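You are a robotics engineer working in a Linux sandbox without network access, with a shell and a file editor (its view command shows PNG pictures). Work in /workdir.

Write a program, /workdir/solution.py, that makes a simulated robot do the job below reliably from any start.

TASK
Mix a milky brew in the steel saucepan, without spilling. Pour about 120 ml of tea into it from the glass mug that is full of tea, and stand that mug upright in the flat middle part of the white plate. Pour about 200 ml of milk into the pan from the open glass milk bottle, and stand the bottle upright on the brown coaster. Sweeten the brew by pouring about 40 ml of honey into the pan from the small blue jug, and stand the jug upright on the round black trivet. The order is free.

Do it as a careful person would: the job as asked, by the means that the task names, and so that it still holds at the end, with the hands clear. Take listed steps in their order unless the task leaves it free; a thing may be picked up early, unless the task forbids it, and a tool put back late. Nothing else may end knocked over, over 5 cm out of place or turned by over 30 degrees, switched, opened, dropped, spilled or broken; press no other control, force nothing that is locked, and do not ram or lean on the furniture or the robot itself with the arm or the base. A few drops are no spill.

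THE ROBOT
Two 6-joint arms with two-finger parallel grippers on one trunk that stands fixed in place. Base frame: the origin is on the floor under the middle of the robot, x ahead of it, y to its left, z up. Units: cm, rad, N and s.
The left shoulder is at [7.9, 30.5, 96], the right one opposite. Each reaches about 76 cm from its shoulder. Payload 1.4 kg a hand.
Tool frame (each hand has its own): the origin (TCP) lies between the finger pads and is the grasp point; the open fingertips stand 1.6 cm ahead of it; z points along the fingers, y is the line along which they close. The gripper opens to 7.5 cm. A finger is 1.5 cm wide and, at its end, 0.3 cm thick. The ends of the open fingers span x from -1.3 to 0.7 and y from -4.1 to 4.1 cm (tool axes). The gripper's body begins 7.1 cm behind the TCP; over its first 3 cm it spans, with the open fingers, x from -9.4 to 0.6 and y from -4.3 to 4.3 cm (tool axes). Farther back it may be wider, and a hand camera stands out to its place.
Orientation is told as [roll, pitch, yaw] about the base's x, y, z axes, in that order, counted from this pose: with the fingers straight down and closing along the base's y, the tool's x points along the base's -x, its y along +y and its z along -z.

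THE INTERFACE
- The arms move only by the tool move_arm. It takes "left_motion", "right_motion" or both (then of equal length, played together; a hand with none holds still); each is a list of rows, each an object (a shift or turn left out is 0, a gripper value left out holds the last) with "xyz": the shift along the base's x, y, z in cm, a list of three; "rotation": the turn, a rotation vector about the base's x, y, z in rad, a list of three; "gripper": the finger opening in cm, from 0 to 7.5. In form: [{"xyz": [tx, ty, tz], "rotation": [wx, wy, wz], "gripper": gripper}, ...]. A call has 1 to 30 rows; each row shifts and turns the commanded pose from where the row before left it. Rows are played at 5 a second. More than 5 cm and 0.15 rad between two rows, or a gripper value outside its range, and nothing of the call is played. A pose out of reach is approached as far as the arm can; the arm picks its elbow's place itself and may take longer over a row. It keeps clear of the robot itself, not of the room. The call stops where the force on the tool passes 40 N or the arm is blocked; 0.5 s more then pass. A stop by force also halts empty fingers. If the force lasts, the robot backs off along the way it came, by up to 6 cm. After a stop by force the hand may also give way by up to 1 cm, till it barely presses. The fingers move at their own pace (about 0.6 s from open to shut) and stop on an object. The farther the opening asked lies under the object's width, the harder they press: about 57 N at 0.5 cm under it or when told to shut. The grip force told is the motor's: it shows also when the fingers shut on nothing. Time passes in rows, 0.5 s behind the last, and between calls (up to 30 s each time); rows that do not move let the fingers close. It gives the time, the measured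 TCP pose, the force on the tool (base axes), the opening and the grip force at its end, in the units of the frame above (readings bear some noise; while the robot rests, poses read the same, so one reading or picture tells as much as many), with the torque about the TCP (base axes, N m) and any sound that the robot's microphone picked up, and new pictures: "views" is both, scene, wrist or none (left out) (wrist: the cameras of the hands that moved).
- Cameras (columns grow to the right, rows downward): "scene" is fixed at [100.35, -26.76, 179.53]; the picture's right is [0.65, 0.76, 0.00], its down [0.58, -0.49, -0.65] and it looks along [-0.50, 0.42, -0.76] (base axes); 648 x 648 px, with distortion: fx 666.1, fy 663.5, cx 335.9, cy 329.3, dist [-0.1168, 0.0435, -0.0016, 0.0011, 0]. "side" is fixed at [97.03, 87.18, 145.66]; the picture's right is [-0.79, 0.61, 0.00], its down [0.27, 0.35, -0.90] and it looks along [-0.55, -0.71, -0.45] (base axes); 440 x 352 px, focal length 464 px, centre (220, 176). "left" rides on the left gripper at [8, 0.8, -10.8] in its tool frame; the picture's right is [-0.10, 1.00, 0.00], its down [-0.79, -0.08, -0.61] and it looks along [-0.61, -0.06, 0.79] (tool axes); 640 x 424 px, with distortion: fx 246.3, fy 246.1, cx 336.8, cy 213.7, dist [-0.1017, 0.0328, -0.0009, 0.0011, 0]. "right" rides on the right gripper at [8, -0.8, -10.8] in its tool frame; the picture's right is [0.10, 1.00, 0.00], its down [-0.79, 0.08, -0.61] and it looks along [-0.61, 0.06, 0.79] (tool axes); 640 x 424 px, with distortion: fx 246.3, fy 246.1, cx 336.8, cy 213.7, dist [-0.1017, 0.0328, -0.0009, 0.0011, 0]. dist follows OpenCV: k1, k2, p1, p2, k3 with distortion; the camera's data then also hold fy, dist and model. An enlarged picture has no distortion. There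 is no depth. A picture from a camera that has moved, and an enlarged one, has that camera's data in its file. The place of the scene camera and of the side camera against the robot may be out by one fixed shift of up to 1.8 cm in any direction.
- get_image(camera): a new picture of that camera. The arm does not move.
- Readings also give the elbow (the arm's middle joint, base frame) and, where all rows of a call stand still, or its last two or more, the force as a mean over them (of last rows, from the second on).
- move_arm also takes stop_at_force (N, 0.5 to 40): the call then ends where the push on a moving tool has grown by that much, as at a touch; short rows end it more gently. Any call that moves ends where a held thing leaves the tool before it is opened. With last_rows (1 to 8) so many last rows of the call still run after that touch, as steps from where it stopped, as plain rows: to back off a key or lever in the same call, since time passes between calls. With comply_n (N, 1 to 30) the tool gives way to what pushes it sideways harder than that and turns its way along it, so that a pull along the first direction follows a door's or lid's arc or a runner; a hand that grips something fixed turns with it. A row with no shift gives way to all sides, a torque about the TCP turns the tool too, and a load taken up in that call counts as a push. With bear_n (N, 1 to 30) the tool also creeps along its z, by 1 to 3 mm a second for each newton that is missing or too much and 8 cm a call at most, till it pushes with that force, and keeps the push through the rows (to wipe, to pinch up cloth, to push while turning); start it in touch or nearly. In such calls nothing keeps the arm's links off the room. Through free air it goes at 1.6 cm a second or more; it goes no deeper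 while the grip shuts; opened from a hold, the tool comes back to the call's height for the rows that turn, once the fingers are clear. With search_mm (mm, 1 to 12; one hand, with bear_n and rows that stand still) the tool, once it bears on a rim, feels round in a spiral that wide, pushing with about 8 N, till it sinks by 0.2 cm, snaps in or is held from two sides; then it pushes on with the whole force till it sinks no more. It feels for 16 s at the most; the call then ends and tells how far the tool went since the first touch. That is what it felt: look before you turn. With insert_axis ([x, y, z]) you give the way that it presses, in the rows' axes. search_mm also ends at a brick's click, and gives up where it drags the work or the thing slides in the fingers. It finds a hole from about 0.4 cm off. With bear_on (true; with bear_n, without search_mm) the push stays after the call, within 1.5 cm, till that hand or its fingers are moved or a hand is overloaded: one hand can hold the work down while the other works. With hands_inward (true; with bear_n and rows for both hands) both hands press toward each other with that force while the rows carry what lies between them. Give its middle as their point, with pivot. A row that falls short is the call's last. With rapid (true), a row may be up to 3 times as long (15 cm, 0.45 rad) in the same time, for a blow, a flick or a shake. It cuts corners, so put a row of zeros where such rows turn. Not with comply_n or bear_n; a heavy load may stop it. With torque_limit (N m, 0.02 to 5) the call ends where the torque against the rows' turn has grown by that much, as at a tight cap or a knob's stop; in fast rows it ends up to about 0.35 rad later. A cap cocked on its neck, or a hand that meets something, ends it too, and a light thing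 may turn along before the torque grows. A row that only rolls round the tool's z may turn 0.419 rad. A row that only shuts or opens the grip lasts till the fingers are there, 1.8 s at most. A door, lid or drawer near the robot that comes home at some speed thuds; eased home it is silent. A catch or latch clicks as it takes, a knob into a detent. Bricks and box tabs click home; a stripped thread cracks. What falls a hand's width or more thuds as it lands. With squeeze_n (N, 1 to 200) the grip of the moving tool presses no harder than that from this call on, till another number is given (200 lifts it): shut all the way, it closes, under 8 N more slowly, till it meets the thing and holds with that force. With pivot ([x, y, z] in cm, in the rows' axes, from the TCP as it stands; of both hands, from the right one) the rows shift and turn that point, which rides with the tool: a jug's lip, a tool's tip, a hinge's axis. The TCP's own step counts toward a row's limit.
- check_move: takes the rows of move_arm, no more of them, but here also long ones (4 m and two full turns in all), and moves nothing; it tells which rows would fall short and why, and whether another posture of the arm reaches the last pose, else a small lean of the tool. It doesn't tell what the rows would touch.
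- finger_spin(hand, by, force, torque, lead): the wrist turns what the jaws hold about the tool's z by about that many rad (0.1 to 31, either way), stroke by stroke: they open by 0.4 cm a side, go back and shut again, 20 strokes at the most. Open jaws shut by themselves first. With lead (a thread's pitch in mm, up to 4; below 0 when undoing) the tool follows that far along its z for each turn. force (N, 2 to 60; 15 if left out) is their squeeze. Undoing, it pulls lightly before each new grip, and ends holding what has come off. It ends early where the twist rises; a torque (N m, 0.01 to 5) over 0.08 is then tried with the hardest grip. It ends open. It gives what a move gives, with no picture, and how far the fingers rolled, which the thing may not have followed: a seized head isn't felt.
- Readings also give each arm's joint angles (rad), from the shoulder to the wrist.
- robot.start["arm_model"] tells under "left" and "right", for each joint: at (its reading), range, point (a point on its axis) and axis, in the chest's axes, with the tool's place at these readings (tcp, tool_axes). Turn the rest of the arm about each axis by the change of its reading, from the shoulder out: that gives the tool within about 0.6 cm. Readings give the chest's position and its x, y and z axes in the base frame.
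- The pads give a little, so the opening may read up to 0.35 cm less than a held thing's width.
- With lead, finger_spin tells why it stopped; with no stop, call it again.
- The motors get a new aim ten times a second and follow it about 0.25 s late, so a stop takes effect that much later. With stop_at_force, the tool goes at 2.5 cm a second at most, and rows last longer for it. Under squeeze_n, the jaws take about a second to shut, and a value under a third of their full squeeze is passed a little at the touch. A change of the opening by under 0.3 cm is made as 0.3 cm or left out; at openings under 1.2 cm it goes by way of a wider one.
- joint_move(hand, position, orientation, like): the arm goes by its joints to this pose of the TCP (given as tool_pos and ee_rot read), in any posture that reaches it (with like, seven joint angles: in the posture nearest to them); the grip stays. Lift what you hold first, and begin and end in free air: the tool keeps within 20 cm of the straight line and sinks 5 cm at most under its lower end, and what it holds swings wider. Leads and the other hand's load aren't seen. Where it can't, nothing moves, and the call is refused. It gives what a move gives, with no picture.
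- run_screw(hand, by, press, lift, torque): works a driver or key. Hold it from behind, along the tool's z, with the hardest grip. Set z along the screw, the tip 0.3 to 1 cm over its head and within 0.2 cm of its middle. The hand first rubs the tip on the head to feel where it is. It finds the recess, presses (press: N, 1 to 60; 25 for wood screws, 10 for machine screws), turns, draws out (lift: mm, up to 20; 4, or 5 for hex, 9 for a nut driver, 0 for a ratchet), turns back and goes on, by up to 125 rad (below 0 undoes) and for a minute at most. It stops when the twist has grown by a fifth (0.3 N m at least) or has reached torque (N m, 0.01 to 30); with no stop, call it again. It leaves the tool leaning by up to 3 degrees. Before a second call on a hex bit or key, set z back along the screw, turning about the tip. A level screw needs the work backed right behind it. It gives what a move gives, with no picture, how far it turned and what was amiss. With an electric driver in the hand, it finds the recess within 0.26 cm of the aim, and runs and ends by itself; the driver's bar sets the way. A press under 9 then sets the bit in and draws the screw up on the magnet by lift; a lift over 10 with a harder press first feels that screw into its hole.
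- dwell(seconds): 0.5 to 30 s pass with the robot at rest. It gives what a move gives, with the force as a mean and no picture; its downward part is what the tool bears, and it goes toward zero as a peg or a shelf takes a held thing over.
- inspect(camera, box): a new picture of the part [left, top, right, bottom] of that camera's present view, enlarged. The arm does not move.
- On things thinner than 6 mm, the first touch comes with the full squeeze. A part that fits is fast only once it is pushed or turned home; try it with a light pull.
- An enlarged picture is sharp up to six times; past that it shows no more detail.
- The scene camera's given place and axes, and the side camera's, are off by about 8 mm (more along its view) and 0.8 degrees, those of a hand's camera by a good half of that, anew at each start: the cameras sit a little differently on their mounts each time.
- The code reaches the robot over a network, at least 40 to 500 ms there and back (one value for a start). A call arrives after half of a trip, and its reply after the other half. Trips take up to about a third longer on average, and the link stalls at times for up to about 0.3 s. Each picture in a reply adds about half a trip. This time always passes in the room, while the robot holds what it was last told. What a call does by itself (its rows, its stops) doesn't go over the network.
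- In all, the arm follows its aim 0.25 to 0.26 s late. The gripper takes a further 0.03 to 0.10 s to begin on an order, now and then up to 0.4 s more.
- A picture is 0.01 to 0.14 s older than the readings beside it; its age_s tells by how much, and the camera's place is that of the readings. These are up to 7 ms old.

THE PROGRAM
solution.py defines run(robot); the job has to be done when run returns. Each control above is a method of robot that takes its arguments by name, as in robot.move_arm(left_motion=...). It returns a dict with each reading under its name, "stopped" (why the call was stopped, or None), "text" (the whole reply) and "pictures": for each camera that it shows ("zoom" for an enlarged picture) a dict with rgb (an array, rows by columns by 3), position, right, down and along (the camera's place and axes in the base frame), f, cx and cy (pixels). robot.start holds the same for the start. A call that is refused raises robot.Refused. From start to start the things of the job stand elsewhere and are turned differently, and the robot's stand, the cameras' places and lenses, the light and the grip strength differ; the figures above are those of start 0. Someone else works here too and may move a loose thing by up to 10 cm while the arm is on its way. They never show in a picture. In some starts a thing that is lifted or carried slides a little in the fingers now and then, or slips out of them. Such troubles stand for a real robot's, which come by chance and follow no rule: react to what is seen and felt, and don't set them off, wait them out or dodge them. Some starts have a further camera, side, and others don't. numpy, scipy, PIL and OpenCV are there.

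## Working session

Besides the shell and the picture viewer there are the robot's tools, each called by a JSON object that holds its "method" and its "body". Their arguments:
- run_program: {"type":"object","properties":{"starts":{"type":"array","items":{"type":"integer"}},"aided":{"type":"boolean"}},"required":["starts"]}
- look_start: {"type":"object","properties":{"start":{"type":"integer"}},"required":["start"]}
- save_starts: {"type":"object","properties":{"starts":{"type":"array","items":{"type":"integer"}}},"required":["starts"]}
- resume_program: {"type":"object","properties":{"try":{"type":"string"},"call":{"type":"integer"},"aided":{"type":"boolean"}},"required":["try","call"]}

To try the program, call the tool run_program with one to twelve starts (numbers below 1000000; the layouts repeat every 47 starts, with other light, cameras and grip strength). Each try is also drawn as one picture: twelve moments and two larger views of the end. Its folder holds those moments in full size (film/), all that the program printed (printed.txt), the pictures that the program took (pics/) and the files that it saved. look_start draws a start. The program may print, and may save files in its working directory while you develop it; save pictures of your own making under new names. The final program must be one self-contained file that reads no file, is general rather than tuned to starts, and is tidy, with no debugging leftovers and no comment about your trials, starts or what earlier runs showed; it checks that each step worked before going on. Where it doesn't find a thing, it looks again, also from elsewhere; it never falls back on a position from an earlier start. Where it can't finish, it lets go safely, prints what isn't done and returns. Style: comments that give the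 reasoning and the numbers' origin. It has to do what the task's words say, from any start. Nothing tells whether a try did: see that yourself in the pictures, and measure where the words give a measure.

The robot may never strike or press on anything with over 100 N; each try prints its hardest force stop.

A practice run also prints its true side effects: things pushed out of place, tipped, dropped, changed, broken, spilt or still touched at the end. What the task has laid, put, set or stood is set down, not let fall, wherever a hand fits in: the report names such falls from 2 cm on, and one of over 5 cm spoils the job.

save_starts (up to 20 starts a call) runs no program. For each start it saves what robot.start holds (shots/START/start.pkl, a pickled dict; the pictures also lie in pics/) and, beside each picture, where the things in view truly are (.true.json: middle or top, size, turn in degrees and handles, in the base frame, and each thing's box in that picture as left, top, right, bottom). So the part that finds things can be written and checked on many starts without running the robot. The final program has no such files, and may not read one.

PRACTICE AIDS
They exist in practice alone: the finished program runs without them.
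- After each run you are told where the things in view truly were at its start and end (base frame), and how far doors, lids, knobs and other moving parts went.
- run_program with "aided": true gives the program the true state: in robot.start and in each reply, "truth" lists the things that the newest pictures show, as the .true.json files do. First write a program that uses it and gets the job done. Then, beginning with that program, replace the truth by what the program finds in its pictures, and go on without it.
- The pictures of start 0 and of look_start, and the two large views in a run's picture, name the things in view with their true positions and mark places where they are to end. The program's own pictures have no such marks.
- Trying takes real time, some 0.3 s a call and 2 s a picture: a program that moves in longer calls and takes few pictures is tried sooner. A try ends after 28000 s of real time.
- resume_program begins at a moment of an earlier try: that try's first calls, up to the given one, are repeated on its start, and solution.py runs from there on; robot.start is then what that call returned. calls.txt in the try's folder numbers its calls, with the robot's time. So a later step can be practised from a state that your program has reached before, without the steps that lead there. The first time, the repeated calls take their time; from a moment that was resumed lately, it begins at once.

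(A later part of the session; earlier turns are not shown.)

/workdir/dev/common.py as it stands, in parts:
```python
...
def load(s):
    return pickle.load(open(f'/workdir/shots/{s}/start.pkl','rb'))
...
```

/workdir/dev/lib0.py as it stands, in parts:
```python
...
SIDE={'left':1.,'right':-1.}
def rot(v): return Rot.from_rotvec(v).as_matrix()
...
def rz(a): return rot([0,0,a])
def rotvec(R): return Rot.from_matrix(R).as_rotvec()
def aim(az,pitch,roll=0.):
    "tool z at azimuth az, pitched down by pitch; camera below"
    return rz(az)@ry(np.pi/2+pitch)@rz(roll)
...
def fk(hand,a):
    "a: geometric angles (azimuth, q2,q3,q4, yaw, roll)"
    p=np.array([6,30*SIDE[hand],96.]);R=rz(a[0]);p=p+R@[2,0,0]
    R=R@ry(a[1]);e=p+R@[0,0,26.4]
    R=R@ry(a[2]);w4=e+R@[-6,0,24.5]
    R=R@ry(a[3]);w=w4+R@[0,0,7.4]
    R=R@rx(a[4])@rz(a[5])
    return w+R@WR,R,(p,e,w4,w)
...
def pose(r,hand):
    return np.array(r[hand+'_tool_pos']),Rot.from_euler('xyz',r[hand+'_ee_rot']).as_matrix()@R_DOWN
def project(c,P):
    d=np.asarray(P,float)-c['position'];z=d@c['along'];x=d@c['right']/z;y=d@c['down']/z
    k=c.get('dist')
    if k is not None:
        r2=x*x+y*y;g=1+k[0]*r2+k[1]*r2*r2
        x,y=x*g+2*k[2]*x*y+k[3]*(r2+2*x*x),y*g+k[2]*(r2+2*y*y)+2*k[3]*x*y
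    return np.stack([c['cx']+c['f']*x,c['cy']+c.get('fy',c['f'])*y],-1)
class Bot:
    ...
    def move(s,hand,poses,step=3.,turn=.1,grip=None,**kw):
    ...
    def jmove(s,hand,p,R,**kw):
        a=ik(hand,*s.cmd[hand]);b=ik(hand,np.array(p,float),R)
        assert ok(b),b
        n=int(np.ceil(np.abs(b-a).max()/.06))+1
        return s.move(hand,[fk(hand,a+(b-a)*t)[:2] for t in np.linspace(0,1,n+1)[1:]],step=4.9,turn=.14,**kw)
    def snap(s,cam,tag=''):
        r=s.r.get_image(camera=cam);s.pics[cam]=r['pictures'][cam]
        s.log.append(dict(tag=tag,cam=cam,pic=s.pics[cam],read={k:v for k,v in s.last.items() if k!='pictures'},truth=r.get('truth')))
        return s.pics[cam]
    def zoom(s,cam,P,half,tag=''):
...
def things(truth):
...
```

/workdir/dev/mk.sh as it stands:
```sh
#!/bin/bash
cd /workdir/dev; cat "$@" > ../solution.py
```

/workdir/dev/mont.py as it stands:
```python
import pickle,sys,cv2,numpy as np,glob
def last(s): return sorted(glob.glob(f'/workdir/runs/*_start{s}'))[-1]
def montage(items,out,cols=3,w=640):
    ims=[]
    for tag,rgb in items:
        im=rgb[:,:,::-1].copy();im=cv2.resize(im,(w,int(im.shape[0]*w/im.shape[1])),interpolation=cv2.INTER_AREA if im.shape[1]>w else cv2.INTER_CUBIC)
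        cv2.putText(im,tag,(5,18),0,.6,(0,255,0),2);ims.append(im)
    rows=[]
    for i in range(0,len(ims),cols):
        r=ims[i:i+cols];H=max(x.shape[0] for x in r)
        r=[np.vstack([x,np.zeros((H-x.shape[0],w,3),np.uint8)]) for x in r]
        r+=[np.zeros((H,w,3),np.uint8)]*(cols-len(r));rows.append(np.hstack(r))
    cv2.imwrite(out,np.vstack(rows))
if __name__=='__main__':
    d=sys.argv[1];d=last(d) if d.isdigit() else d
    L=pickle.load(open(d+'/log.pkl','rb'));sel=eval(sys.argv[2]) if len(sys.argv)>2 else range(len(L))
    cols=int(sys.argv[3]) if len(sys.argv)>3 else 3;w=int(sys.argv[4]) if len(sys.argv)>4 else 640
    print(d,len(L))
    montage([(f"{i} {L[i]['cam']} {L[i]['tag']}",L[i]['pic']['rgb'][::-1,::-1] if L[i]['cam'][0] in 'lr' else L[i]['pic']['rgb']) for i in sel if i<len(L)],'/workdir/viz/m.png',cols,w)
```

View /workdir/viz/m.png

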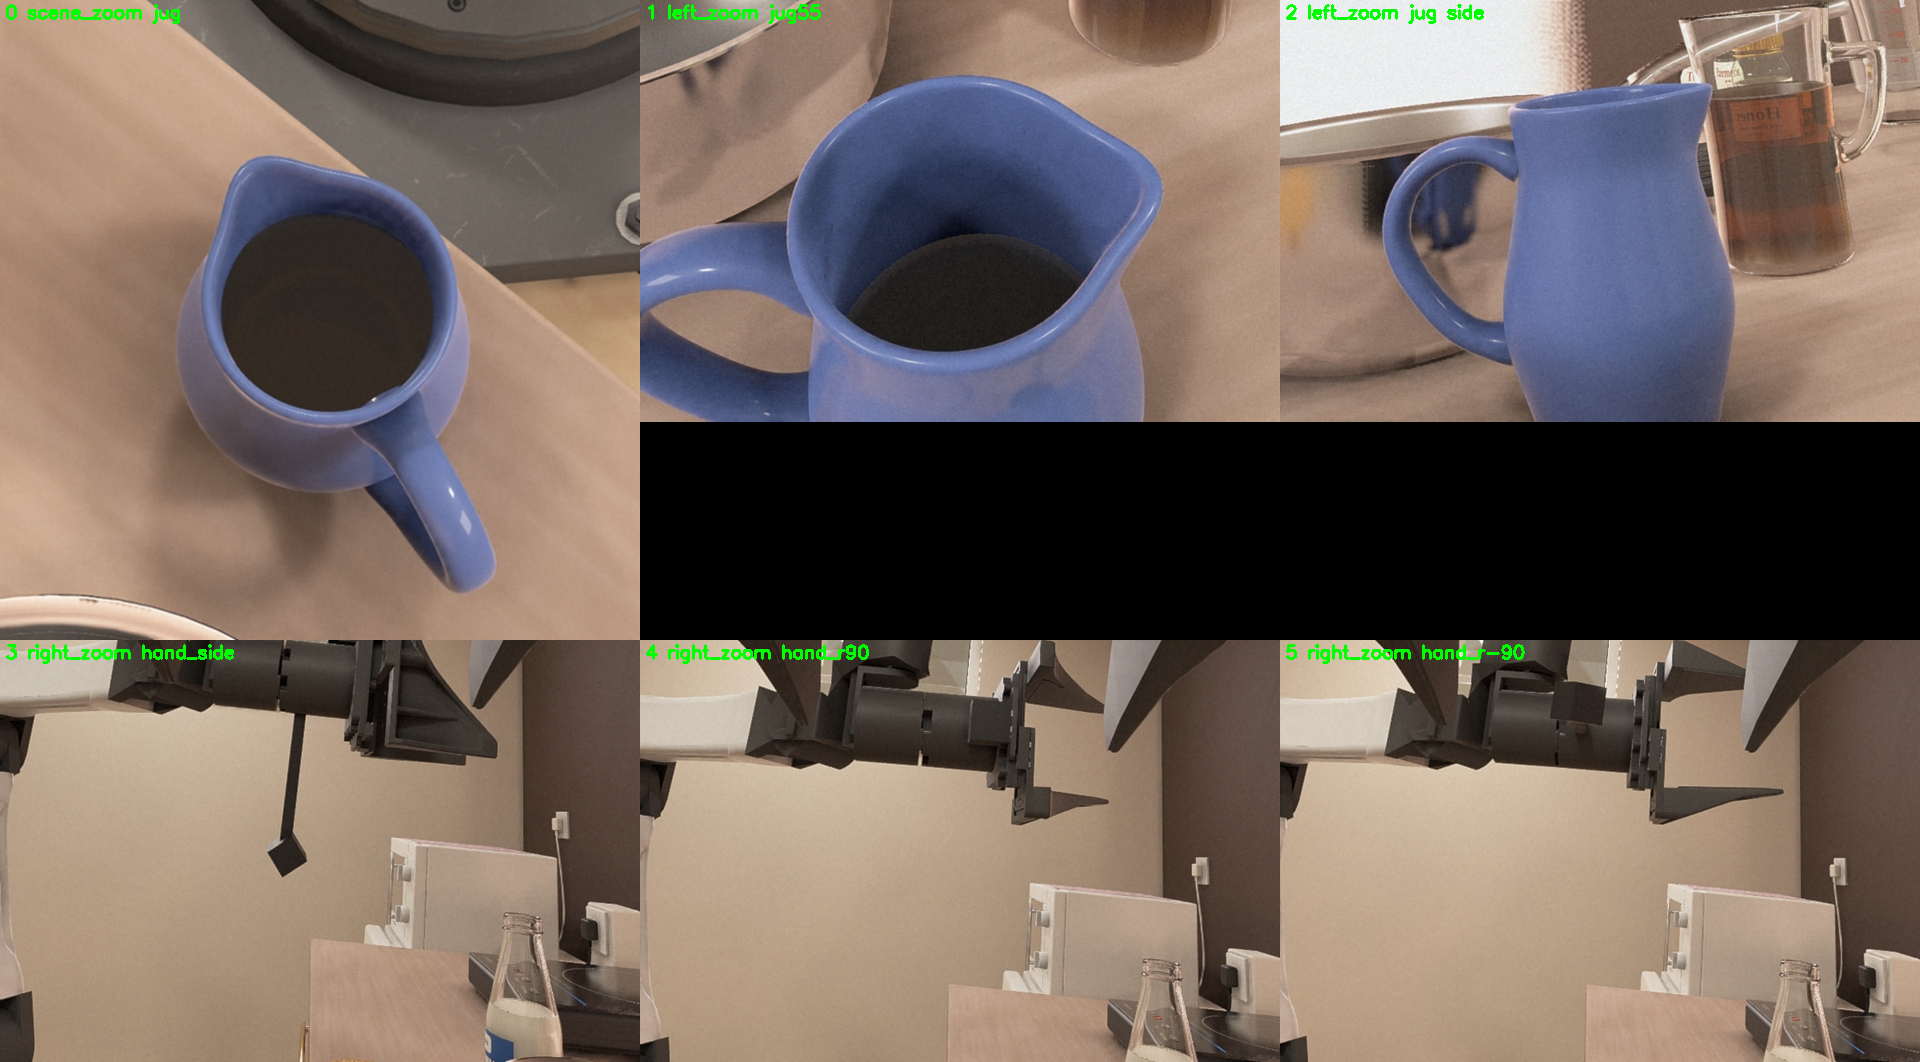

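```bash
cd /workdir/dev; cat > rect.py <<'E'
from lib0 import *
from mont import last
def rect(c,O,U,V,ur,vr,s=40,grid=True,gain=1.):
    u=np.arange(ur[0],ur[1],1/s);v=np.arange(vr[1],vr[0],-1/s)
    P=np.array(O,float)+u[None,:,None]*np.array(U)+v[:,None,None]*np.array(V)
    m=project(c,P).astype(np.float32)-.5
    im=cv2.remap(np.ascontiguousarray(c['rgb'][:,:,::-1]),m[...,0],m[...,1],cv2.INTER_CUBIC)
    im=np.clip(255*(im/255.)**(1/gain),0,255).astype(np.uint8)
    if grid:
        for a in range(int(np.ceil(ur[0])),int(ur[1])+1):
            for b in range(int(np.ceil(vr[0])),int(vr[1])+1):
                cv2.circle(im,(int(round((a-ur[0])*s)),int(round((vr[1]-b)*s))),2 if a%5==0 or b%5==0 else 1,(0,255,0) if a and b else (0,0,255),-1)
    return im
def hcat(ims):
    H=max(i.shape[0] for i in ims);return np.hstack([np.vstack([i,np.zeros((H-i.shape[0],i.shape[1],3),np.uint8)]) for i in ims])
E
python3 - <<'E'
from rect import *
L=pickle.load(open(last(19)+'/log.pkl','rb'))
ims=[]
p,R=pose(L[3]['read'],'left');ims.append(rect(L[3]['pic'],p,R[:,2],-R[:,0],(-30,4),(-12,12),27,gain=1.6))
p,R=pose(L[5]['read'],'left');ims.append(rect(L[5]['pic'],p-R[:,0]*2,R[:,2],R[:,1],(-30,4),(-12,12),27,gain=1.6))
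cv2.imwrite('../viz/m.png',hcat(ims))
E
```

```text
(no output)
```

View /workdir/viz/m.png

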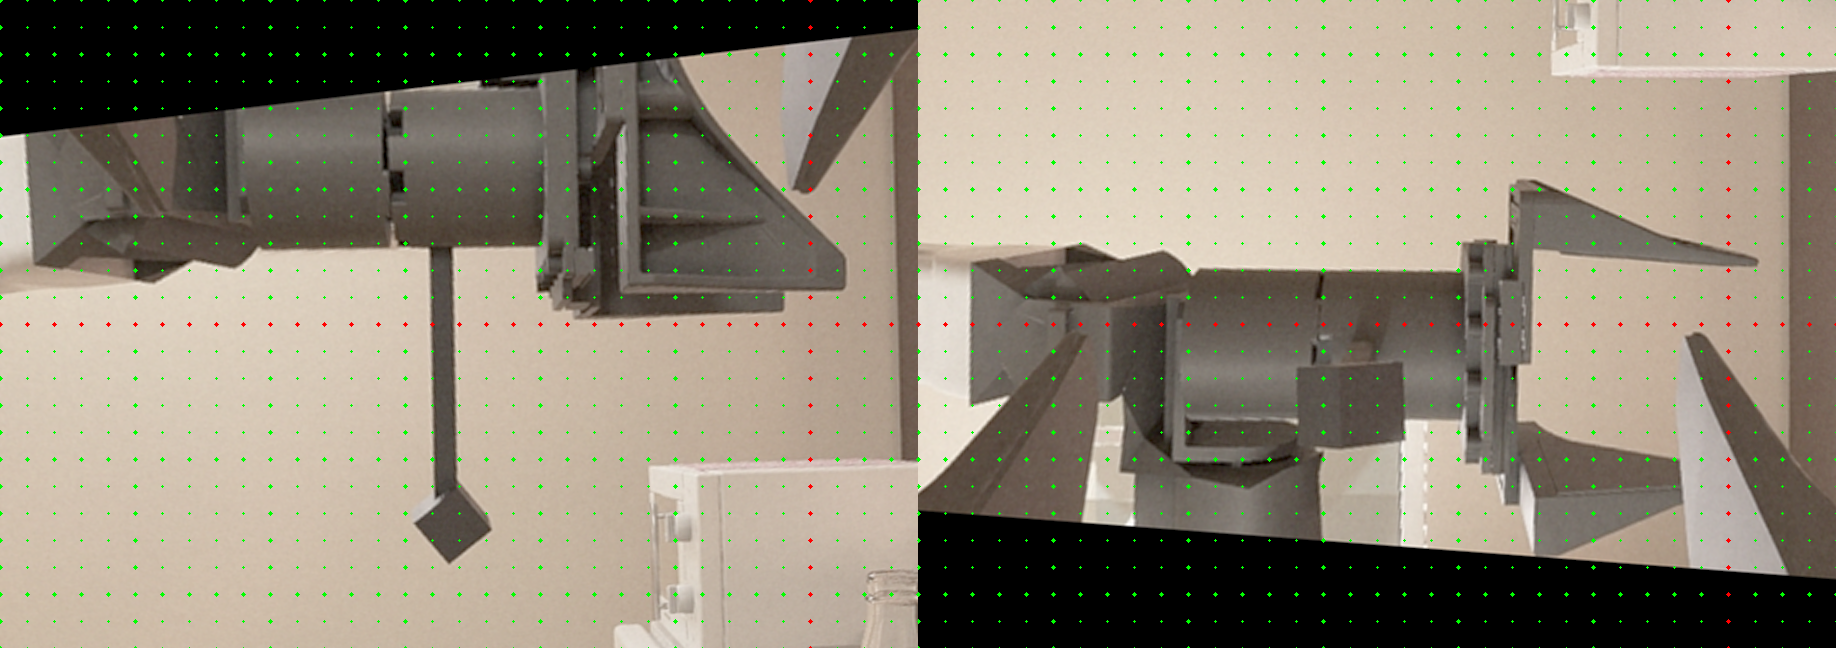

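```bash
cd /workdir/dev; python3 - <<'E'
from rect import *
L=pickle.load(open(last(35)+'/log.pkl','rb'));T=things(L[0]['truth']+L[1]['truth']+L[2]['truth'])
L2=pickle.load(open(last(19)+'/log.pkl','rb'));T2=things(json.load(open('../shots/19/pics/000_scene.true.json'))['things'])
def side(c,O,ur,vr,s):
    d=O-c['position'];d[2]=0;d/=np.linalg.norm(d)
    print(c['position'],np.linalg.norm((O-c['position'])[:2]))
    return rect(c,O,np.cross(d,[0,0,1]),[0,0,1],ur,vr,s,gain=1.5)
a=[side(L[4]['pic'],T['bottle'][0],(-6,6),(-2,21),40),side(L[6]['pic'],T['mug'][0],(-6,6),(-2,14),57),side(L2[2]['pic'],T2['jug'][0],(-8,6),(-2,12),57)]
cv2.imwrite('../viz/m.png',hcat(a))
E
```

```text
[37.23 36.79 99.94] 31.800078616255025
[40.18 -8.14 96.58] 26.014170895276983
[ 10.43  28.75 102.38] 30.891815300472224
```

View /workdir/viz/m.png

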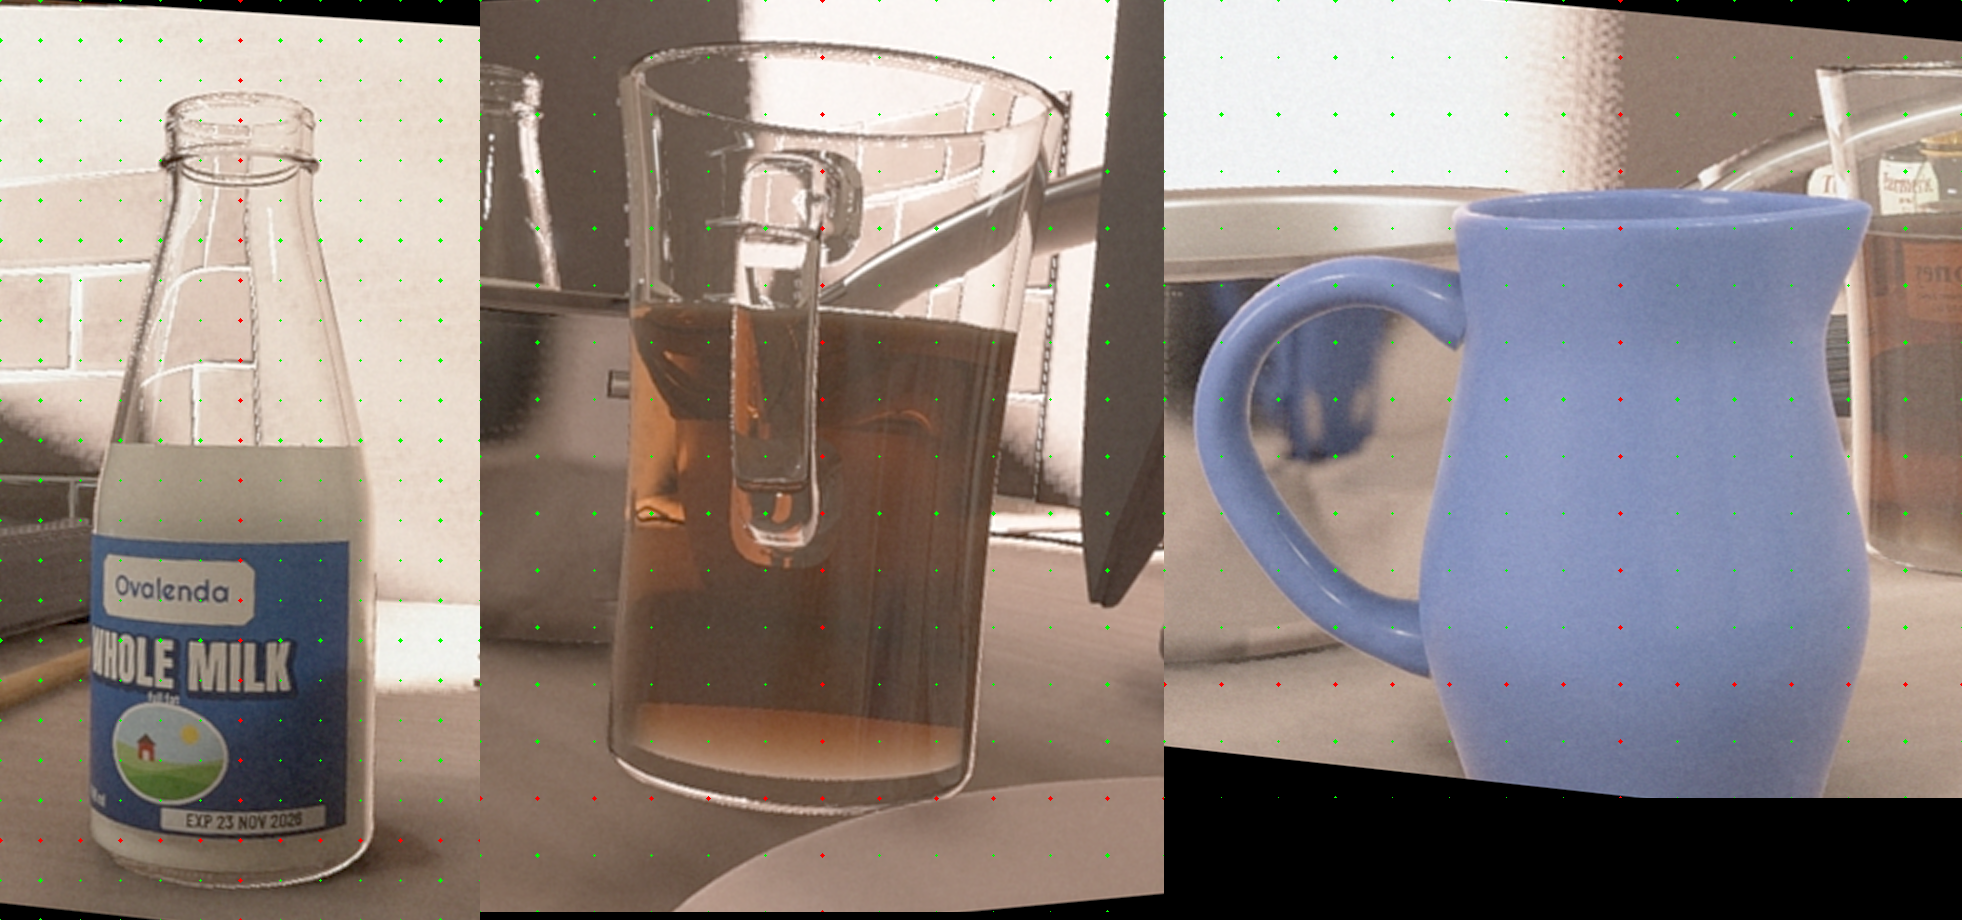

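```bash
cd /workdir/dev; cat > p1.py <<'E'
def main(robot,b):
    T=things(robot.start['truth']);D=np.radians
    for h in SIDE:
        p,R=b.cmd[h];b.move(h,[(np.array([p[0]-3,p[1],101]),R)])
        b.jmove(h,[27,30*SIDE[h],112],aim(0,D(30)))
        b.jmove(h,*fk(h,np.array([SIDE[h]*D(55),-1.25,2.75,.5,0,0]))[:2])
    b.snap('scene','park');b.snap('side','park')
    for n,z,half in [('jug',5,9),('mug',6,9),('bottle',9,12),('pan',6,14),('plate',1,12),('trivet',1,11),('coaster',0,7)]:
        b.zoom('scene',T[n][0]+[0,0,z],half,n)
    b.zoom('scene',T['pan'][0]+[0,-18,10],13,'panh')
    b.zoom('side',T['pan'][0]+[0,-9,7],18,'pan')
E
./mk.sh lib0.py p1.py; python3 -c "
from lib0 import *
print(fk('left',np.array([0.96,-1.25,2.75,.5,0,0])))"
```

```text
(array([18.03266787, 47.18695129, 98.04162457]), array([[-0.23866853, -0.81919157,  0.52150025],
       [-0.34090398,  0.57351999,  0.74488879],
       [-0.90929743,  0.        , -0.41614684]]), (array([ 7.14703997, 31.63838314, 96.        ]), array([ -7.22146747,  11.11501789, 104.32451037]), array([  6.55115845,  30.7872513 , 112.04254173]), array([ 10.41026028,  36.29942831, 108.96305514])))
```

{"method": "run_program", "body": {"starts": [4,5,7,25], "aided": true}}

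```text
start 4: the program ran to its end; ended at 17 s after 17 calls; force stops 0; side effects: none; picture: runs/008_start4/film.png
truly, at the start (base frame, cm): glass mug middle [56.1, 10.9, 96.1], turned -135.0 degrees; steel saucepan middle [62.0, 21.0, 96.2], turned -90.0 degrees; white plate top [54.0, -12.3, 90.8], turned -3.0 degrees; glass milk bottle middle [60.0, 58.2, 99.4], turned 71.0 degrees; coaster top [45.4, 49.4, 90.6], turned -102.0 degrees; milk jug middle [44.3, 31.1, 95.0], turned 115.0 degrees; trivet top [75.0, 7.0, 91.8], turned -90.0 degrees; teaspoon middle [50.0, -35.0, 90.7], turned 0.0 degrees; coaster middle [45.4, 49.4, 90.3], turned -102.0 degrees; white plate middle [54.0, -12.3, 91.0], turned -3.0 degrees; top drawer unit drawer middle [64.1, 30.0, 77.9], slid to 0.0 (shut 0.0, open 47.5); tea cupboard drawer middle [64.2, -32.5, 77.9], slid to 0.0 (shut 0.0, open 47.5); second drawer unit drawer middle [64.1, 30.0, 63.5], slid to 0.0 (shut 0.0, open 47.5); tea strainer middle [71.5, -20.0, 92.4], turned 82.0 degrees
truly, at the end (base frame, cm): glass mug middle [56.1, 10.9, 96.1], turned -135.0 degrees; steel saucepan middle [62.0, 21.0, 96.2], turned -90.0 degrees; white plate top [54.0, -12.3, 90.8], turned -3.0 degrees; glass milk bottle middle [60.0, 58.2, 99.4], turned 71.0 degrees; coaster top [45.4, 49.4, 90.6], turned -102.0 degrees; milk jug middle [44.3, 31.1, 95.0], turned 115.0 degrees; trivet top [75.0, 7.0, 91.8], turned -90.0 degrees; coaster middle [45.4, 49.4, 90.3], turned -102.0 degrees; teaspoon middle [50.0, -35.0, 90.7], turned 0.0 degrees; white plate middle [54.0, -12.3, 91.0], turned -3.0 degrees
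truly, parts that move: top drawer unit drawer slides from 0 (shut) to 475 (open) mm: 0 at the start, 0 to 0 on the way, 0 at the end; tea cupboard drawer slides from 0 (shut) to 475 (open) mm: 0 at the start, 0 to 0 on the way, 0 at the end; second drawer unit drawer slides from 0 (shut) to 475 (open) mm: 0 at the start, 0 to 0 on the way, 0 at the end

start 5: the program ran to its end; ended at 20 s after 17 calls; force stops 0; side effects: none; picture: runs/008_start5/film.png
truly, at the start (base frame, cm): glass mug middle [51.1, -4.1, 96.1], turned -135.0 degrees; steel saucepan middle [57.0, 6.0, 96.2], turned -90.0 degrees; white plate top [45.4, -28.2, 90.8], turned -142.0 degrees; glass milk bottle middle [47.3, 45.2, 99.4], turned -62.0 degrees; coaster top [40.3, 23.1, 90.6], turned -100.0 degrees; milk jug middle [41.4, 5.3, 95.0], turned -110.0 degrees; trivet top [70.0, -8.0, 91.8], turned -90.0 degrees; coaster middle [40.3, 23.1, 90.3], turned -100.0 degrees; white plate middle [45.4, -28.2, 91.0], turned -142.0 degrees; teaspoon middle [45.0, -50.0, 90.7], turned 0.0 degrees; tea cupboard drawer middle [59.2, -47.5, 77.9], slid to 0.0 (shut 0.0, open 47.5); top drawer unit drawer middle [59.1, 15.0, 77.9], slid to 0.0 (shut 0.0, open 47.5); tea strainer middle [66.5, -35.0, 92.4], turned 82.0 degrees; second drawer unit drawer middle [59.1, 15.0, 63.5], slid to 0.0 (shut 0.0, open 47.5)
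truly, at the end (base frame, cm): glass mug middle [51.1, -4.1, 96.1], turned -135.0 degrees; steel saucepan middle [57.0, 6.0, 96.2], turned -90.0 degrees; white plate top [45.4, -28.2, 90.8], turned -142.0 degrees; glass milk bottle middle [47.3, 45.2, 99.4], turned -62.0 degrees; coaster top [40.3, 23.1, 90.6], turned -100.0 degrees; milk jug middle [41.4, 5.3, 95.0], turned -110.0 degrees; trivet top [70.0, -8.0, 91.8], turned -90.0 degrees; coaster middle [40.3, 23.1, 90.3], turned -100.0 degrees; teaspoon middle [45.0, -50.0, 90.7], turned 0.0 degrees; white plate middle [45.4, -28.2, 91.0], turned -142.0 degrees; tea cupboard drawer middle [59.2, -47.5, 77.9], slid to 0.0 (shut 0.0, open 47.5)
truly, parts that move: tea cupboard drawer slides from 0 (shut) to 475 (open) mm: 0 at the start, 0 to 0 on the way, 0 at the end; top drawer unit drawer slides from 0 (shut) to 475 (open) mm: 0 at the start, 0 to 0 on the way, 0 at the end; second drawer unit drawer slides from 0 (shut) to 475 (open) mm: 0 at the start, 0 to 0 on the way, 0 at the end

start 7: the program ran to its end; ended at 21 s after 17 calls; force stops 0; side effects: none; picture: runs/008_start7/film.png
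truly, at the start (base frame, cm): glass mug middle [51.1, -4.1, 96.1], turned -135.0 degrees; steel saucepan middle [57.0, 6.0, 96.2], turned -90.0 degrees; white plate top [46.7, -27.4, 90.8], turned 69.0 degrees; glass milk bottle middle [50.8, 46.6, 99.4], turned 129.0 degrees; coaster top [50.2, 33.4, 90.6], turned -13.0 degrees; milk jug middle [41.6, 12.8, 95.0], turned 80.0 degrees; trivet top [70.0, -8.0, 91.8], turned -90.0 degrees; white plate middle [46.7, -27.4, 91.0], turned 69.0 degrees; coaster middle [50.2, 33.4, 90.3], turned -13.0 degrees; teaspoon middle [45.0, -50.0, 90.7], turned 0.0 degrees; top drawer unit drawer middle [59.1, 15.0, 77.9], slid to 0.0 (shut 0.0, open 47.5); tea cupboard drawer middle [59.2, -47.5, 77.9], slid to 0.0 (shut 0.0, open 47.5); tea strainer middle [66.5, -35.0, 92.4], turned 82.0 degrees; second drawer unit drawer middle [59.1, 15.0, 63.5], slid to 0.0 (shut 0.0, open 47.5)
truly, at the end (base frame, cm): glass mug middle [51.1, -4.1, 96.1], turned -135.0 degrees; steel saucepan middle [57.0, 6.0, 96.2], turned -90.0 degrees; white plate top [46.7, -27.4, 90.8], turned 69.0 degrees; glass milk bottle middle [50.8, 46.6, 99.4], turned 129.0 degrees; coaster top [50.2, 33.4, 90.6], turned -13.0 degrees; milk jug middle [41.6, 12.8, 95.0], turned 80.0 degrees; trivet top [70.0, -8.0, 91.8], turned -90.0 degrees; teaspoon middle [45.0, -50.0, 90.7], turned 0.0 degrees; white plate middle [46.7, -27.4, 91.0], turned 69.0 degrees; coaster middle [50.2, 33.4, 90.3], turned -13.0 degrees
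truly, parts that move: top drawer unit drawer slides from 0 (shut) to 475 (open) mm: 0 at the start, 0 to 0 on the way, 0 at the end; tea cupboard drawer slides from 0 (shut) to 475 (open) mm: 0 at the start, 0 to 0 on the way, 0 at the end; second drawer unit drawer slides from 0 (shut) to 475 (open) mm: 0 at the start, 0 to 0 on the way, 0 at the end

start 25: the program ran to its end; ended at 20 s after 17 calls; force stops 0; side effects: none; picture: runs/008_start25/film.png
truly, at the start (base frame, cm): glass mug middle [51.1, -24.1, 96.1], turned -135.0 degrees; steel saucepan middle [57.0, -14.0, 96.2], turned -90.0 degrees; white plate top [48.0, -44.6, 90.8], turned 176.0 degrees; glass milk bottle middle [65.1, 12.2, 99.4], turned -17.0 degrees; coaster top [48.7, 26.9, 90.6], turned -31.0 degrees; milk jug middle [41.4, -14.7, 95.0], turned -110.0 degrees; trivet top [70.0, -28.0, 91.8], turned -90.0 degrees; coaster middle [48.7, 26.9, 90.3], turned -31.0 degrees; white plate middle [48.0, -44.6, 91.0], turned 176.0 degrees; cooktop plus key middle [67.8, 37.6, 95.8], slid to -0.0 (shut 0.0, open 0.2); top drawer unit drawer middle [59.1, -5.0, 77.9], slid to 0.0 (shut 0.0, open 47.5); trivet middle [70.0, -28.0, 90.9], turned -90.0 degrees; cooktop minus key middle [67.8, 42.7, 95.8], slid to -0.0 (shut 0.0, open 0.2); pan cupboard drawer middle [59.2, 57.5, 77.9], slid to 0.0 (shut 0.0, open 47.5); tea strainer middle [66.5, -55.0, 92.4], turned 82.0 degrees; teaspoon middle [45.0, -70.0, 90.7], turned 0.0 degrees
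truly, at the end (base frame, cm): glass mug middle [51.1, -24.1, 96.1], turned -135.0 degrees; steel saucepan middle [57.0, -14.0, 96.2], turned -90.0 degrees; white plate top [48.0, -44.6, 90.8], turned 176.0 degrees; glass milk bottle middle [65.1, 12.2, 99.4], turned -17.0 degrees; coaster top [48.7, 26.9, 90.6], turned -31.0 degrees; milk jug middle [41.4, -14.7, 95.0], turned -110.0 degrees; trivet top [70.0, -28.0, 91.8], turned -90.0 degrees; white plate middle [48.0, -44.6, 91.0], turned 176.0 degrees; coaster middle [48.7, 26.9, 90.3], turned -31.0 degrees; teaspoon middle [45.0, -70.0, 90.7], turned 0.0 degrees
truly, parts that move: cooktop plus key slides from 0 (shut) to 2 (open) mm: -0 at the start, -0 to -0 on the way, -0 at the end; top drawer unit drawer slides from 0 (shut) to 475 (open) mm: 0 at the start, 0 to 0 on the way, 0 at the end; cooktop minus key slides from 0 (shut) to 2 (open) mm: -0 at the start, -0 to -0 on the way, -0 at the end; pan cupboard drawer slides from 0 (shut) to 475 (open) mm: 0 at the start, 0 to 0 on the way, 0 at the end
```

```bash
cd /workdir/dev; grep -v " t " ../runs/*8_start*/out.txt; python3 - <<'E'
from mont import *
it=[]
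for s in (4,5,7,25):
    L=pickle.load(open(last(s)+'/log.pkl','rb'));it+=[(str(s),L[0]['pic']['rgb'])]
for s in (4,5,7,25):
    L=pickle.load(open(last(s)+'/log.pkl','rb'));it+=[(str(s),L[-1]['pic']['rgb'])]
montage(it,'../viz/m.png',4,480)
E
```

```text
../runs/008_start25/out.txt:REACH row 12 (row 12: the arm would meet the robot's body; short by 1.3 cm and 0.052 rad)
../runs/008_start25/out.txt:REACH row 12 (row 12: the arm would meet the robot's body; short by 1.5 cm and 0.052 rad)
../runs/008_start4/out.txt:REACH row 12 (row 12: the arm would meet the robot's body; short by 1.4 cm and 0.052 rad)
../runs/008_start4/out.txt:REACH row 12 (row 12: the arm would meet the robot's body; short by 1.3 cm and 0.052 rad)
../runs/008_start5/out.txt:REACH row 12 (row 12: the arm would meet the robot's body; short by 1.4 cm and 0.052 rad)
../runs/008_start5/out.txt:REACH row 12 (row 12: the arm would meet the robot's body; short by 1.3 cm and 0.052 rad)
../runs/008_start7/out.txt:REACH row 12 (row 12: the arm would meet the robot's body; short by 1.3 cm and 0.052 rad)
../runs/008_start7/out.txt:REACH row 12 (row 12: the arm would meet the robot's body; short by 1.1 cm and 0.052 rad)
```

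View /workdir/viz/m.png

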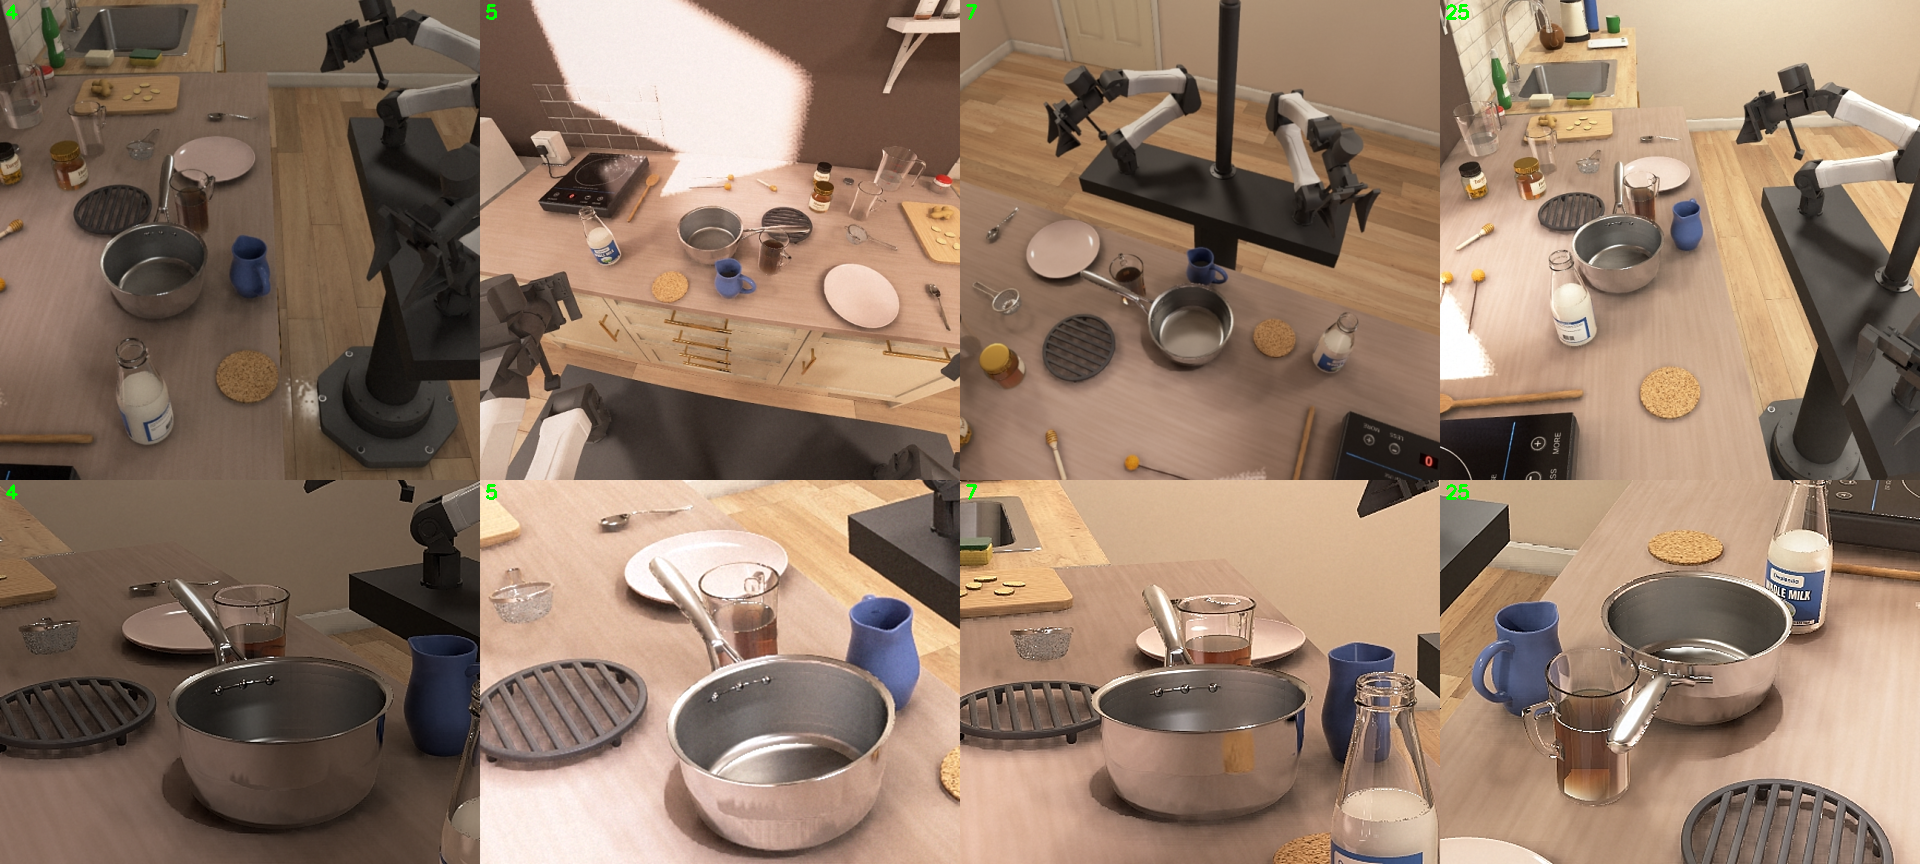

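```bash
cd /workdir/dev; cat > vis0.py <<'E'
import numpy as np, cv2
from lib0 import rot,rz,rx,ry,rotvec,pose,SIDE
UP=np.array([0,0,1.])
def unit(v): return v/(np.linalg.norm(v,axis=-1,keepdims=True)+1e-12)
class View:
    def __init__(s,pic):
        s.rgb=pic['rgb'];s.eye=np.array(pic['position'],float);s.axes=np.array([pic['right'],pic['down'],pic['along']],float)
        s.f=np.array([pic['f'],pic.get('fy',pic['f'])]);s.c=np.array([pic['cx'],pic['cy']])-.5
        s.dist=pic.get('dist');s.size=np.array(s.rgb.shape[1::-1]);s.mask=None;s._b={}
    def project(s,P):
        d=(P-s.eye)@s.axes.T;xy=d[...,:2]/np.maximum(d[...,2:],1e-3)
        if s.dist is not None:
            k1,k2,p1,p2=s.dist[:4];x,y=xy[...,0],xy[...,1];r2=np.minimum(x*x+y*y,4);g=1+k1*r2+k2*r2*r2
            xy=np.stack([x*g+2*p1*x*y+p2*(r2+2*x*x),y*g+p1*(r2+2*y*y)+2*p2*x*y],-1)
        return xy*s.f+s.c
    def scale(s,P): return s.f[0]/max((P-s.eye)@s.axes[2],1)
    def tone(s,blur):
        b=round(blur*4)/4
        if b not in s._b: s._b[b]=cv2.GaussianBlur(np.log(s.rgb.astype(np.float32)+15),(0,0),b)
        return s._b[b]
    def sample(s,img,uv):
        m=uv.reshape(-1,uv.shape[-2],2).astype(np.float32)
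        return cv2.remap(img,m,None,cv2.INTER_LINEAR,borderMode=cv2.BORDER_REPLICATE).reshape(uv.shape[:-1]+img.shape[2:])
    def sees(s,uv): return ((uv>2)&(uv<s.size-3)).all(-1)
def ring(z,r,n=36):
    a=(np.arange(n)+.5)*2*np.pi/n
    return np.stack([r*np.cos(a),r*np.sin(a),z+0*a],-1)
def smooth(pts,n):
    from scipy.interpolate import PchipInterpolator as P
    pts=np.array(pts,float);t=np.r_[0,np.cumsum(np.linalg.norm(np.diff(pts,axis=0),axis=1))]
    return P(t,pts)(np.linspace(0,t[-1],n))
class Shape:
    def __init__(s,wall,rings,clear=False,handle=None,grip=(.5,.7),spout=None):
        s.wall=smooth(wall,40) if wall else None;s.rings=rings;s.clear=clear;s.spout=spout
        s.handle=None if handle is None else smooth(handle,20);s.grip=grip
    def radius(s,z): return np.interp(z,s.wall[:,0],s.wall[:,1],left=0,right=0)
    def outline(s,eye):
        P=[];T=[];G=[]
        if s.wall is not None:
            z,r=s.wall.T;k=np.gradient(r,z);c=(r+k*(eye[2]-z))/np.hypot(*eye[:2]);ok=np.abs(c)<.97
            for sg in(-1,1):
                a=np.arctan2(eye[1],eye[0])+sg*np.arccos(c[ok]);p=np.stack([r[ok]*np.cos(a),r[ok]*np.sin(a),z[ok]],-1)
                n=np.stack([np.cos(a),np.sin(a),-k[ok]],-1)
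                keep=np.ones(len(p),bool) if not s.spout else (p[:,2]<7.6)|(np.cos(a)>-.6)
                P.append(p[keep]);T.append(np.cross(n,p-eye)[keep]);G.append(np.nonzero(ok)[0][keep])
        for i,(z,r,part) in enumerate(s.rings):
            p=ring(z,r,40)
            if s.spout and z>9:
                a=np.arctan2(p[:,1],-p[:,0]);b=np.exp(-(a/s.spout[2])**2);p[:,:2]*=(1+s.spout[0]*b/r)[:,None];p[:,2]+=s.spout[1]*b
            t=np.roll(p,-1,0)-np.roll(p,1,0);near=(p[:,:2]@eye[:2]>r*r)
            keep={'all':np.ones(len(p),bool),'near':near,'far':~near}[part]
            P.append(p[keep]);T.append(t[keep]);G.append(np.full(keep.sum(),100+i))
        if s.handle is not None:
            p=np.stack([s.handle[:,0],0*s.handle[:,0],s.handle[:,1]],-1);t=unit(np.gradient(p,axis=0));n=unit(np.cross(t,p-eye))
            w=np.sqrt(s.grip[0]**2*(1-n[:,1]**2)+s.grip[1]**2*n[:,1]**2)[:,None]
            for sg in(-1,1):P.append(p+sg*w*n);T.append(t);G.append(200+np.arange(len(p)))
        P,T,G=np.vstack(P),unit(np.vstack(T)),np.concatenate(G)
        if s.wall is not None and not s.clear:
            Q=P[:,None]+unit(eye-P)[:,None]*np.arange(.5,20,.5)[:,None]
            keep=~(np.hypot(Q[...,0],Q[...,1])<s.radius(Q[...,2])-.15).any(1)|(P[:,2]>s.wall[-1,0]-.3)&(G<200)
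            P,T,G=P[keep],T[keep],G[keep]
        return P,T,G
def normals(v,X,T):
    uv=v.project(X);t=unit(v.project(X+.02*T)-uv);return uv,np.stack([t[:,1],-t[:,0]],-1)
def evidence(v,uv,n,t,blur):
    along=np.stack([-n[:,1],n[:,0]],-1);step=t[1]-t[0];tt=np.r_[t[0]-step,t,t[-1]+step]
    q=uv[:,None,None]+along[:,None,None]*(np.array([-2,0,2.])*blur)[None,:,None,None]+n[:,None,None]*tt[None,None,:,None]
    c=v.sample(v.tone(blur),q).mean(1);g=np.linalg.norm(c[:,2:]-c[:,:-2],axis=-1)/(2*step)*blur
    return g*g/(g*g+.045**2)*v.sees(q[:,1,1:-1])
def fit(v,outline,p,R,sig,reach,mid,final=.04):
    "outline(eye_obj)->P,T,G ; pose p,R; mid: pivot in object frame; reach in cm"
    p=np.array(p,float);mid=np.array(mid,float);tot=np.zeros(6);sig=np.array(sig,float)+1e-6;k=v.scale(p+R@mid)
    for rch in np.geomspace(reach,min(reach,max(3*final,2.5/k)),6):
        P,T,G=outline(R.T@(v.eye-p));X=p+P@R.T;c=p+R@mid;uv,n=normals(v,X,T@R.T)
        ok=v.sees(uv);X,uv,n,G=X[ok],uv[ok],n[ok],G[ok]
        g=np.stack([((v.project(X+.01*e)-uv)*n).sum(1)/.01 for e in np.eye(3)],-1);J=np.hstack([g,np.cross(X-c,g)])
        s=rch*k/2;blur=float(np.clip(s/3,.75,3));t=np.arange(-3*s,3*s+1e-6,max(blur*.6,s/8));E=evidence(v,uv,n,t,blur)
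        d=np.zeros(6)
        for it in range(8):
            K=np.exp(-.5*((t-(J@d)[:,None])/(s*(1-.06*it)))**2);L=E*K;m=L.sum(1)/K.sum(1).clip(1e-6)
            w=m/(m+.15);y=(L@t)/(L.sum(1)+1e-9);w=w/(s*s*2)
            d=np.linalg.solve(J.T@(w[:,None]*J)+np.diag(sig**-2),J.T@(w*y)-tot/sig**2)
        tot+=d;R=rot(d[3:])@R;p=c+d[:3]-R@mid
    sc=np.array([np.interp(a,t,e) for a,e in zip(J@d,E)])
    return p,R,sc.mean(),dict(G=G,res=(y-J@d),w=w,uv=uv,n=n,sc=sc,X=X,g=g)
def draw(v,outline,p,R,im=None,col=(0,255,0)):
    if im is None: im=v.rgb[:,:,::-1].copy()
    P,T,G=outline(R.T@(v.eye-p))
    for u in v.project(p+P@R.T):
        if np.abs(u).max()<3000: cv2.circle(im,(int(u[0]*16),int(u[1]*16)),20,col,-1,cv2.LINE_AA,4)
    return im
PAR=dict(
 mug=dict(wall=[(.25,3.17),(3,3.18),(5,3.22),(8,3.42),(10,3.68),(12,4.0)],rings=[(12.0,3.9,'all'),(.1,3.08,'near')],clear=True,handle=[(3.9,9.7),(5.3,9.8),(6,9.3),(5.8,7.3),(4.9,5.6),(3.5,4.8)],grip=(.4,.6)),
 bottle=dict(wall=[(.8,3.6),(8,3.6),(10.1,3.38),(13.2,2.62),(16.3,1.88),(18.6,1.85)],rings=[(18.7,1.75,'all'),(17.1,2.0,'near'),(.25,3.4,'near')],clear=True),
 jug=dict(wall=[(.3,2.75),(1.5,3.3),(3.4,3.75),(5.5,3.42),(7.75,2.98),(9.7,3.08)],rings=[(9.75,3.05,'all'),(.1,2.65,'near')],handle=[(3.3,8.25),(4.6,8.7),(6.2,8.1),(7.08,6.4),(6.5,4.5),(5.2,3.1),(4,2.6)],grip=(.43,.7),spout=(.9,.15,.42)),
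 pan=dict(wall=[(.5,7.6),(1.5,8.2),(4,8.55),(8,8.8)],rings=[(8.6,9.4,'all'),(8.4,8.7,'far')],handle=[(13,9.5),(16,10.4),(20,11.2),(27,11.8)],grip=(.6,1.2)),
 plate=dict(wall=None,rings=[(1.8,10,'all')]),
 coaster=dict(wall=None,rings=[(.6,5,'far'),(.05,5,'near')]),
 trivet=dict(wall=None,rings=[(1.65,8.5,'far'),(1.2,8.5,'near'),(1.7,7.6,'near'),(1.3,7.6,'far')]),
)
MID=dict(mug=6,bottle=9,jug=5,pan=6,plate=1.8,coaster=.3,trivet=1.5)
E
cat > t1.py <<'E'
from vis0 import *
from lib0 import things
from mont import *
import json,sys
names=sys.argv[1].split(',');ims=[]
for n in names:
  S=Shape(**PAR[n])
  for s in (4,5,7,25):
    L=pickle.load(open(f'../runs/008_start{s}/log.pkl','rb'));T=things(json.load(open(f'../shots/{s}/pics/000_scene.true.json'))['things'])
    e=[l for l in L if l['tag']==n][0];v=View(e['pic']);p,R=T[n][0],rz(T[n][1])
    # coarse
    P,Tn,G=S.outline(R.T@(v.eye-p));uv,nn=normals(v,p+P@R.T,Tn@R.T);k=v.scale(p)
    t=np.arange(-4*k,4*k,1.5);E=evidence(v,uv,nn,t,2.5);best=(0,)
    for a in np.arange(-2.8,2.8,.1):
        for b in np.arange(-2.8,2.8,.1):
            sc=E[np.arange(len(E)),np.clip(((nn@[a*k,b*k]-t[0])/1.5).round().astype(int),0,len(t)-1)].mean()
            if sc>best[0]:best=(sc,a,b)
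    p0=p+best[1]*v.axes[0]+best[2]*v.axes[1]
    p1,R1,sc,I=fit(v,S.outline,p0,R,[1.5,1.5,1.5,.015,.015,.03],.4,[0,0,MID[n]])
    print(n,s,((p1-p)@v.axes.T).round(2),np.degrees(rotvec(R1@R.T)).round(1),round(sc,2))
    ims.append((n,draw(v,S.outline,p1,R1)[:,:,::-1]))
montage(ims,'../viz/m.png',4,490)
E
python3 t1.py mug,jug,bottle,pan
```

```text
mug 4 [ 0.08 -2.2   1.14] [0.1 0.1 1.4] 0.73
mug 5 [ 0.64 -0.15  1.5 ] [ 0.  -0.2 -2.1] 0.58
mug 7 [-1.01  1.4   0.81] [ 0.6 -0.7 -0.4] 0.6
mug 25 [ 1.89 -0.44 -0.16] [0.3 0.3 0.6] 0.65
jug 4 [ 0.02 -1.98  2.39] [ 0.4  0.3 -0.5] 0.51
jug 5 [ 0.44 -0.02  0.84] [ 0.   0.3 -0.2] 0.5
jug 7 [-1.03  1.39  2.11] [-0.9  0.   0.6] 0.64
jug 25 [ 1.92 -0.54  0.73] [ 0.8 -0.1 -0.1] 0.55
bottle 4 [-0.12 -1.61  2.87] [-2.6 -0.4 -0. ] 0.63
bottle 5 [-0.2  -1.07  2.54] [ 0.3 -0.7 -0. ] 0.7
bottle 7 [-1.09  1.75  1.73] [-0.5 -1.2  0. ] 0.79
bottle 25 [ 1.2  -0.44  2.59] [-0.9 -0.1 -0. ] 0.67
pan 4 [ 0.01 -2.36  2.02] [-0.9  0.   2.1] 0.66
pan 5 [ 0.79 -0.3   0.43] [ 0.4 -0.6  0. ] 0.61
pan 7 [-1.28  1.14  0.87] [-0.4  0.4 -0.1] 0.7
pan 25 [ 1.9  -0.57 -0.11] [-0.6 -0.1 -1.4] 0.62
```

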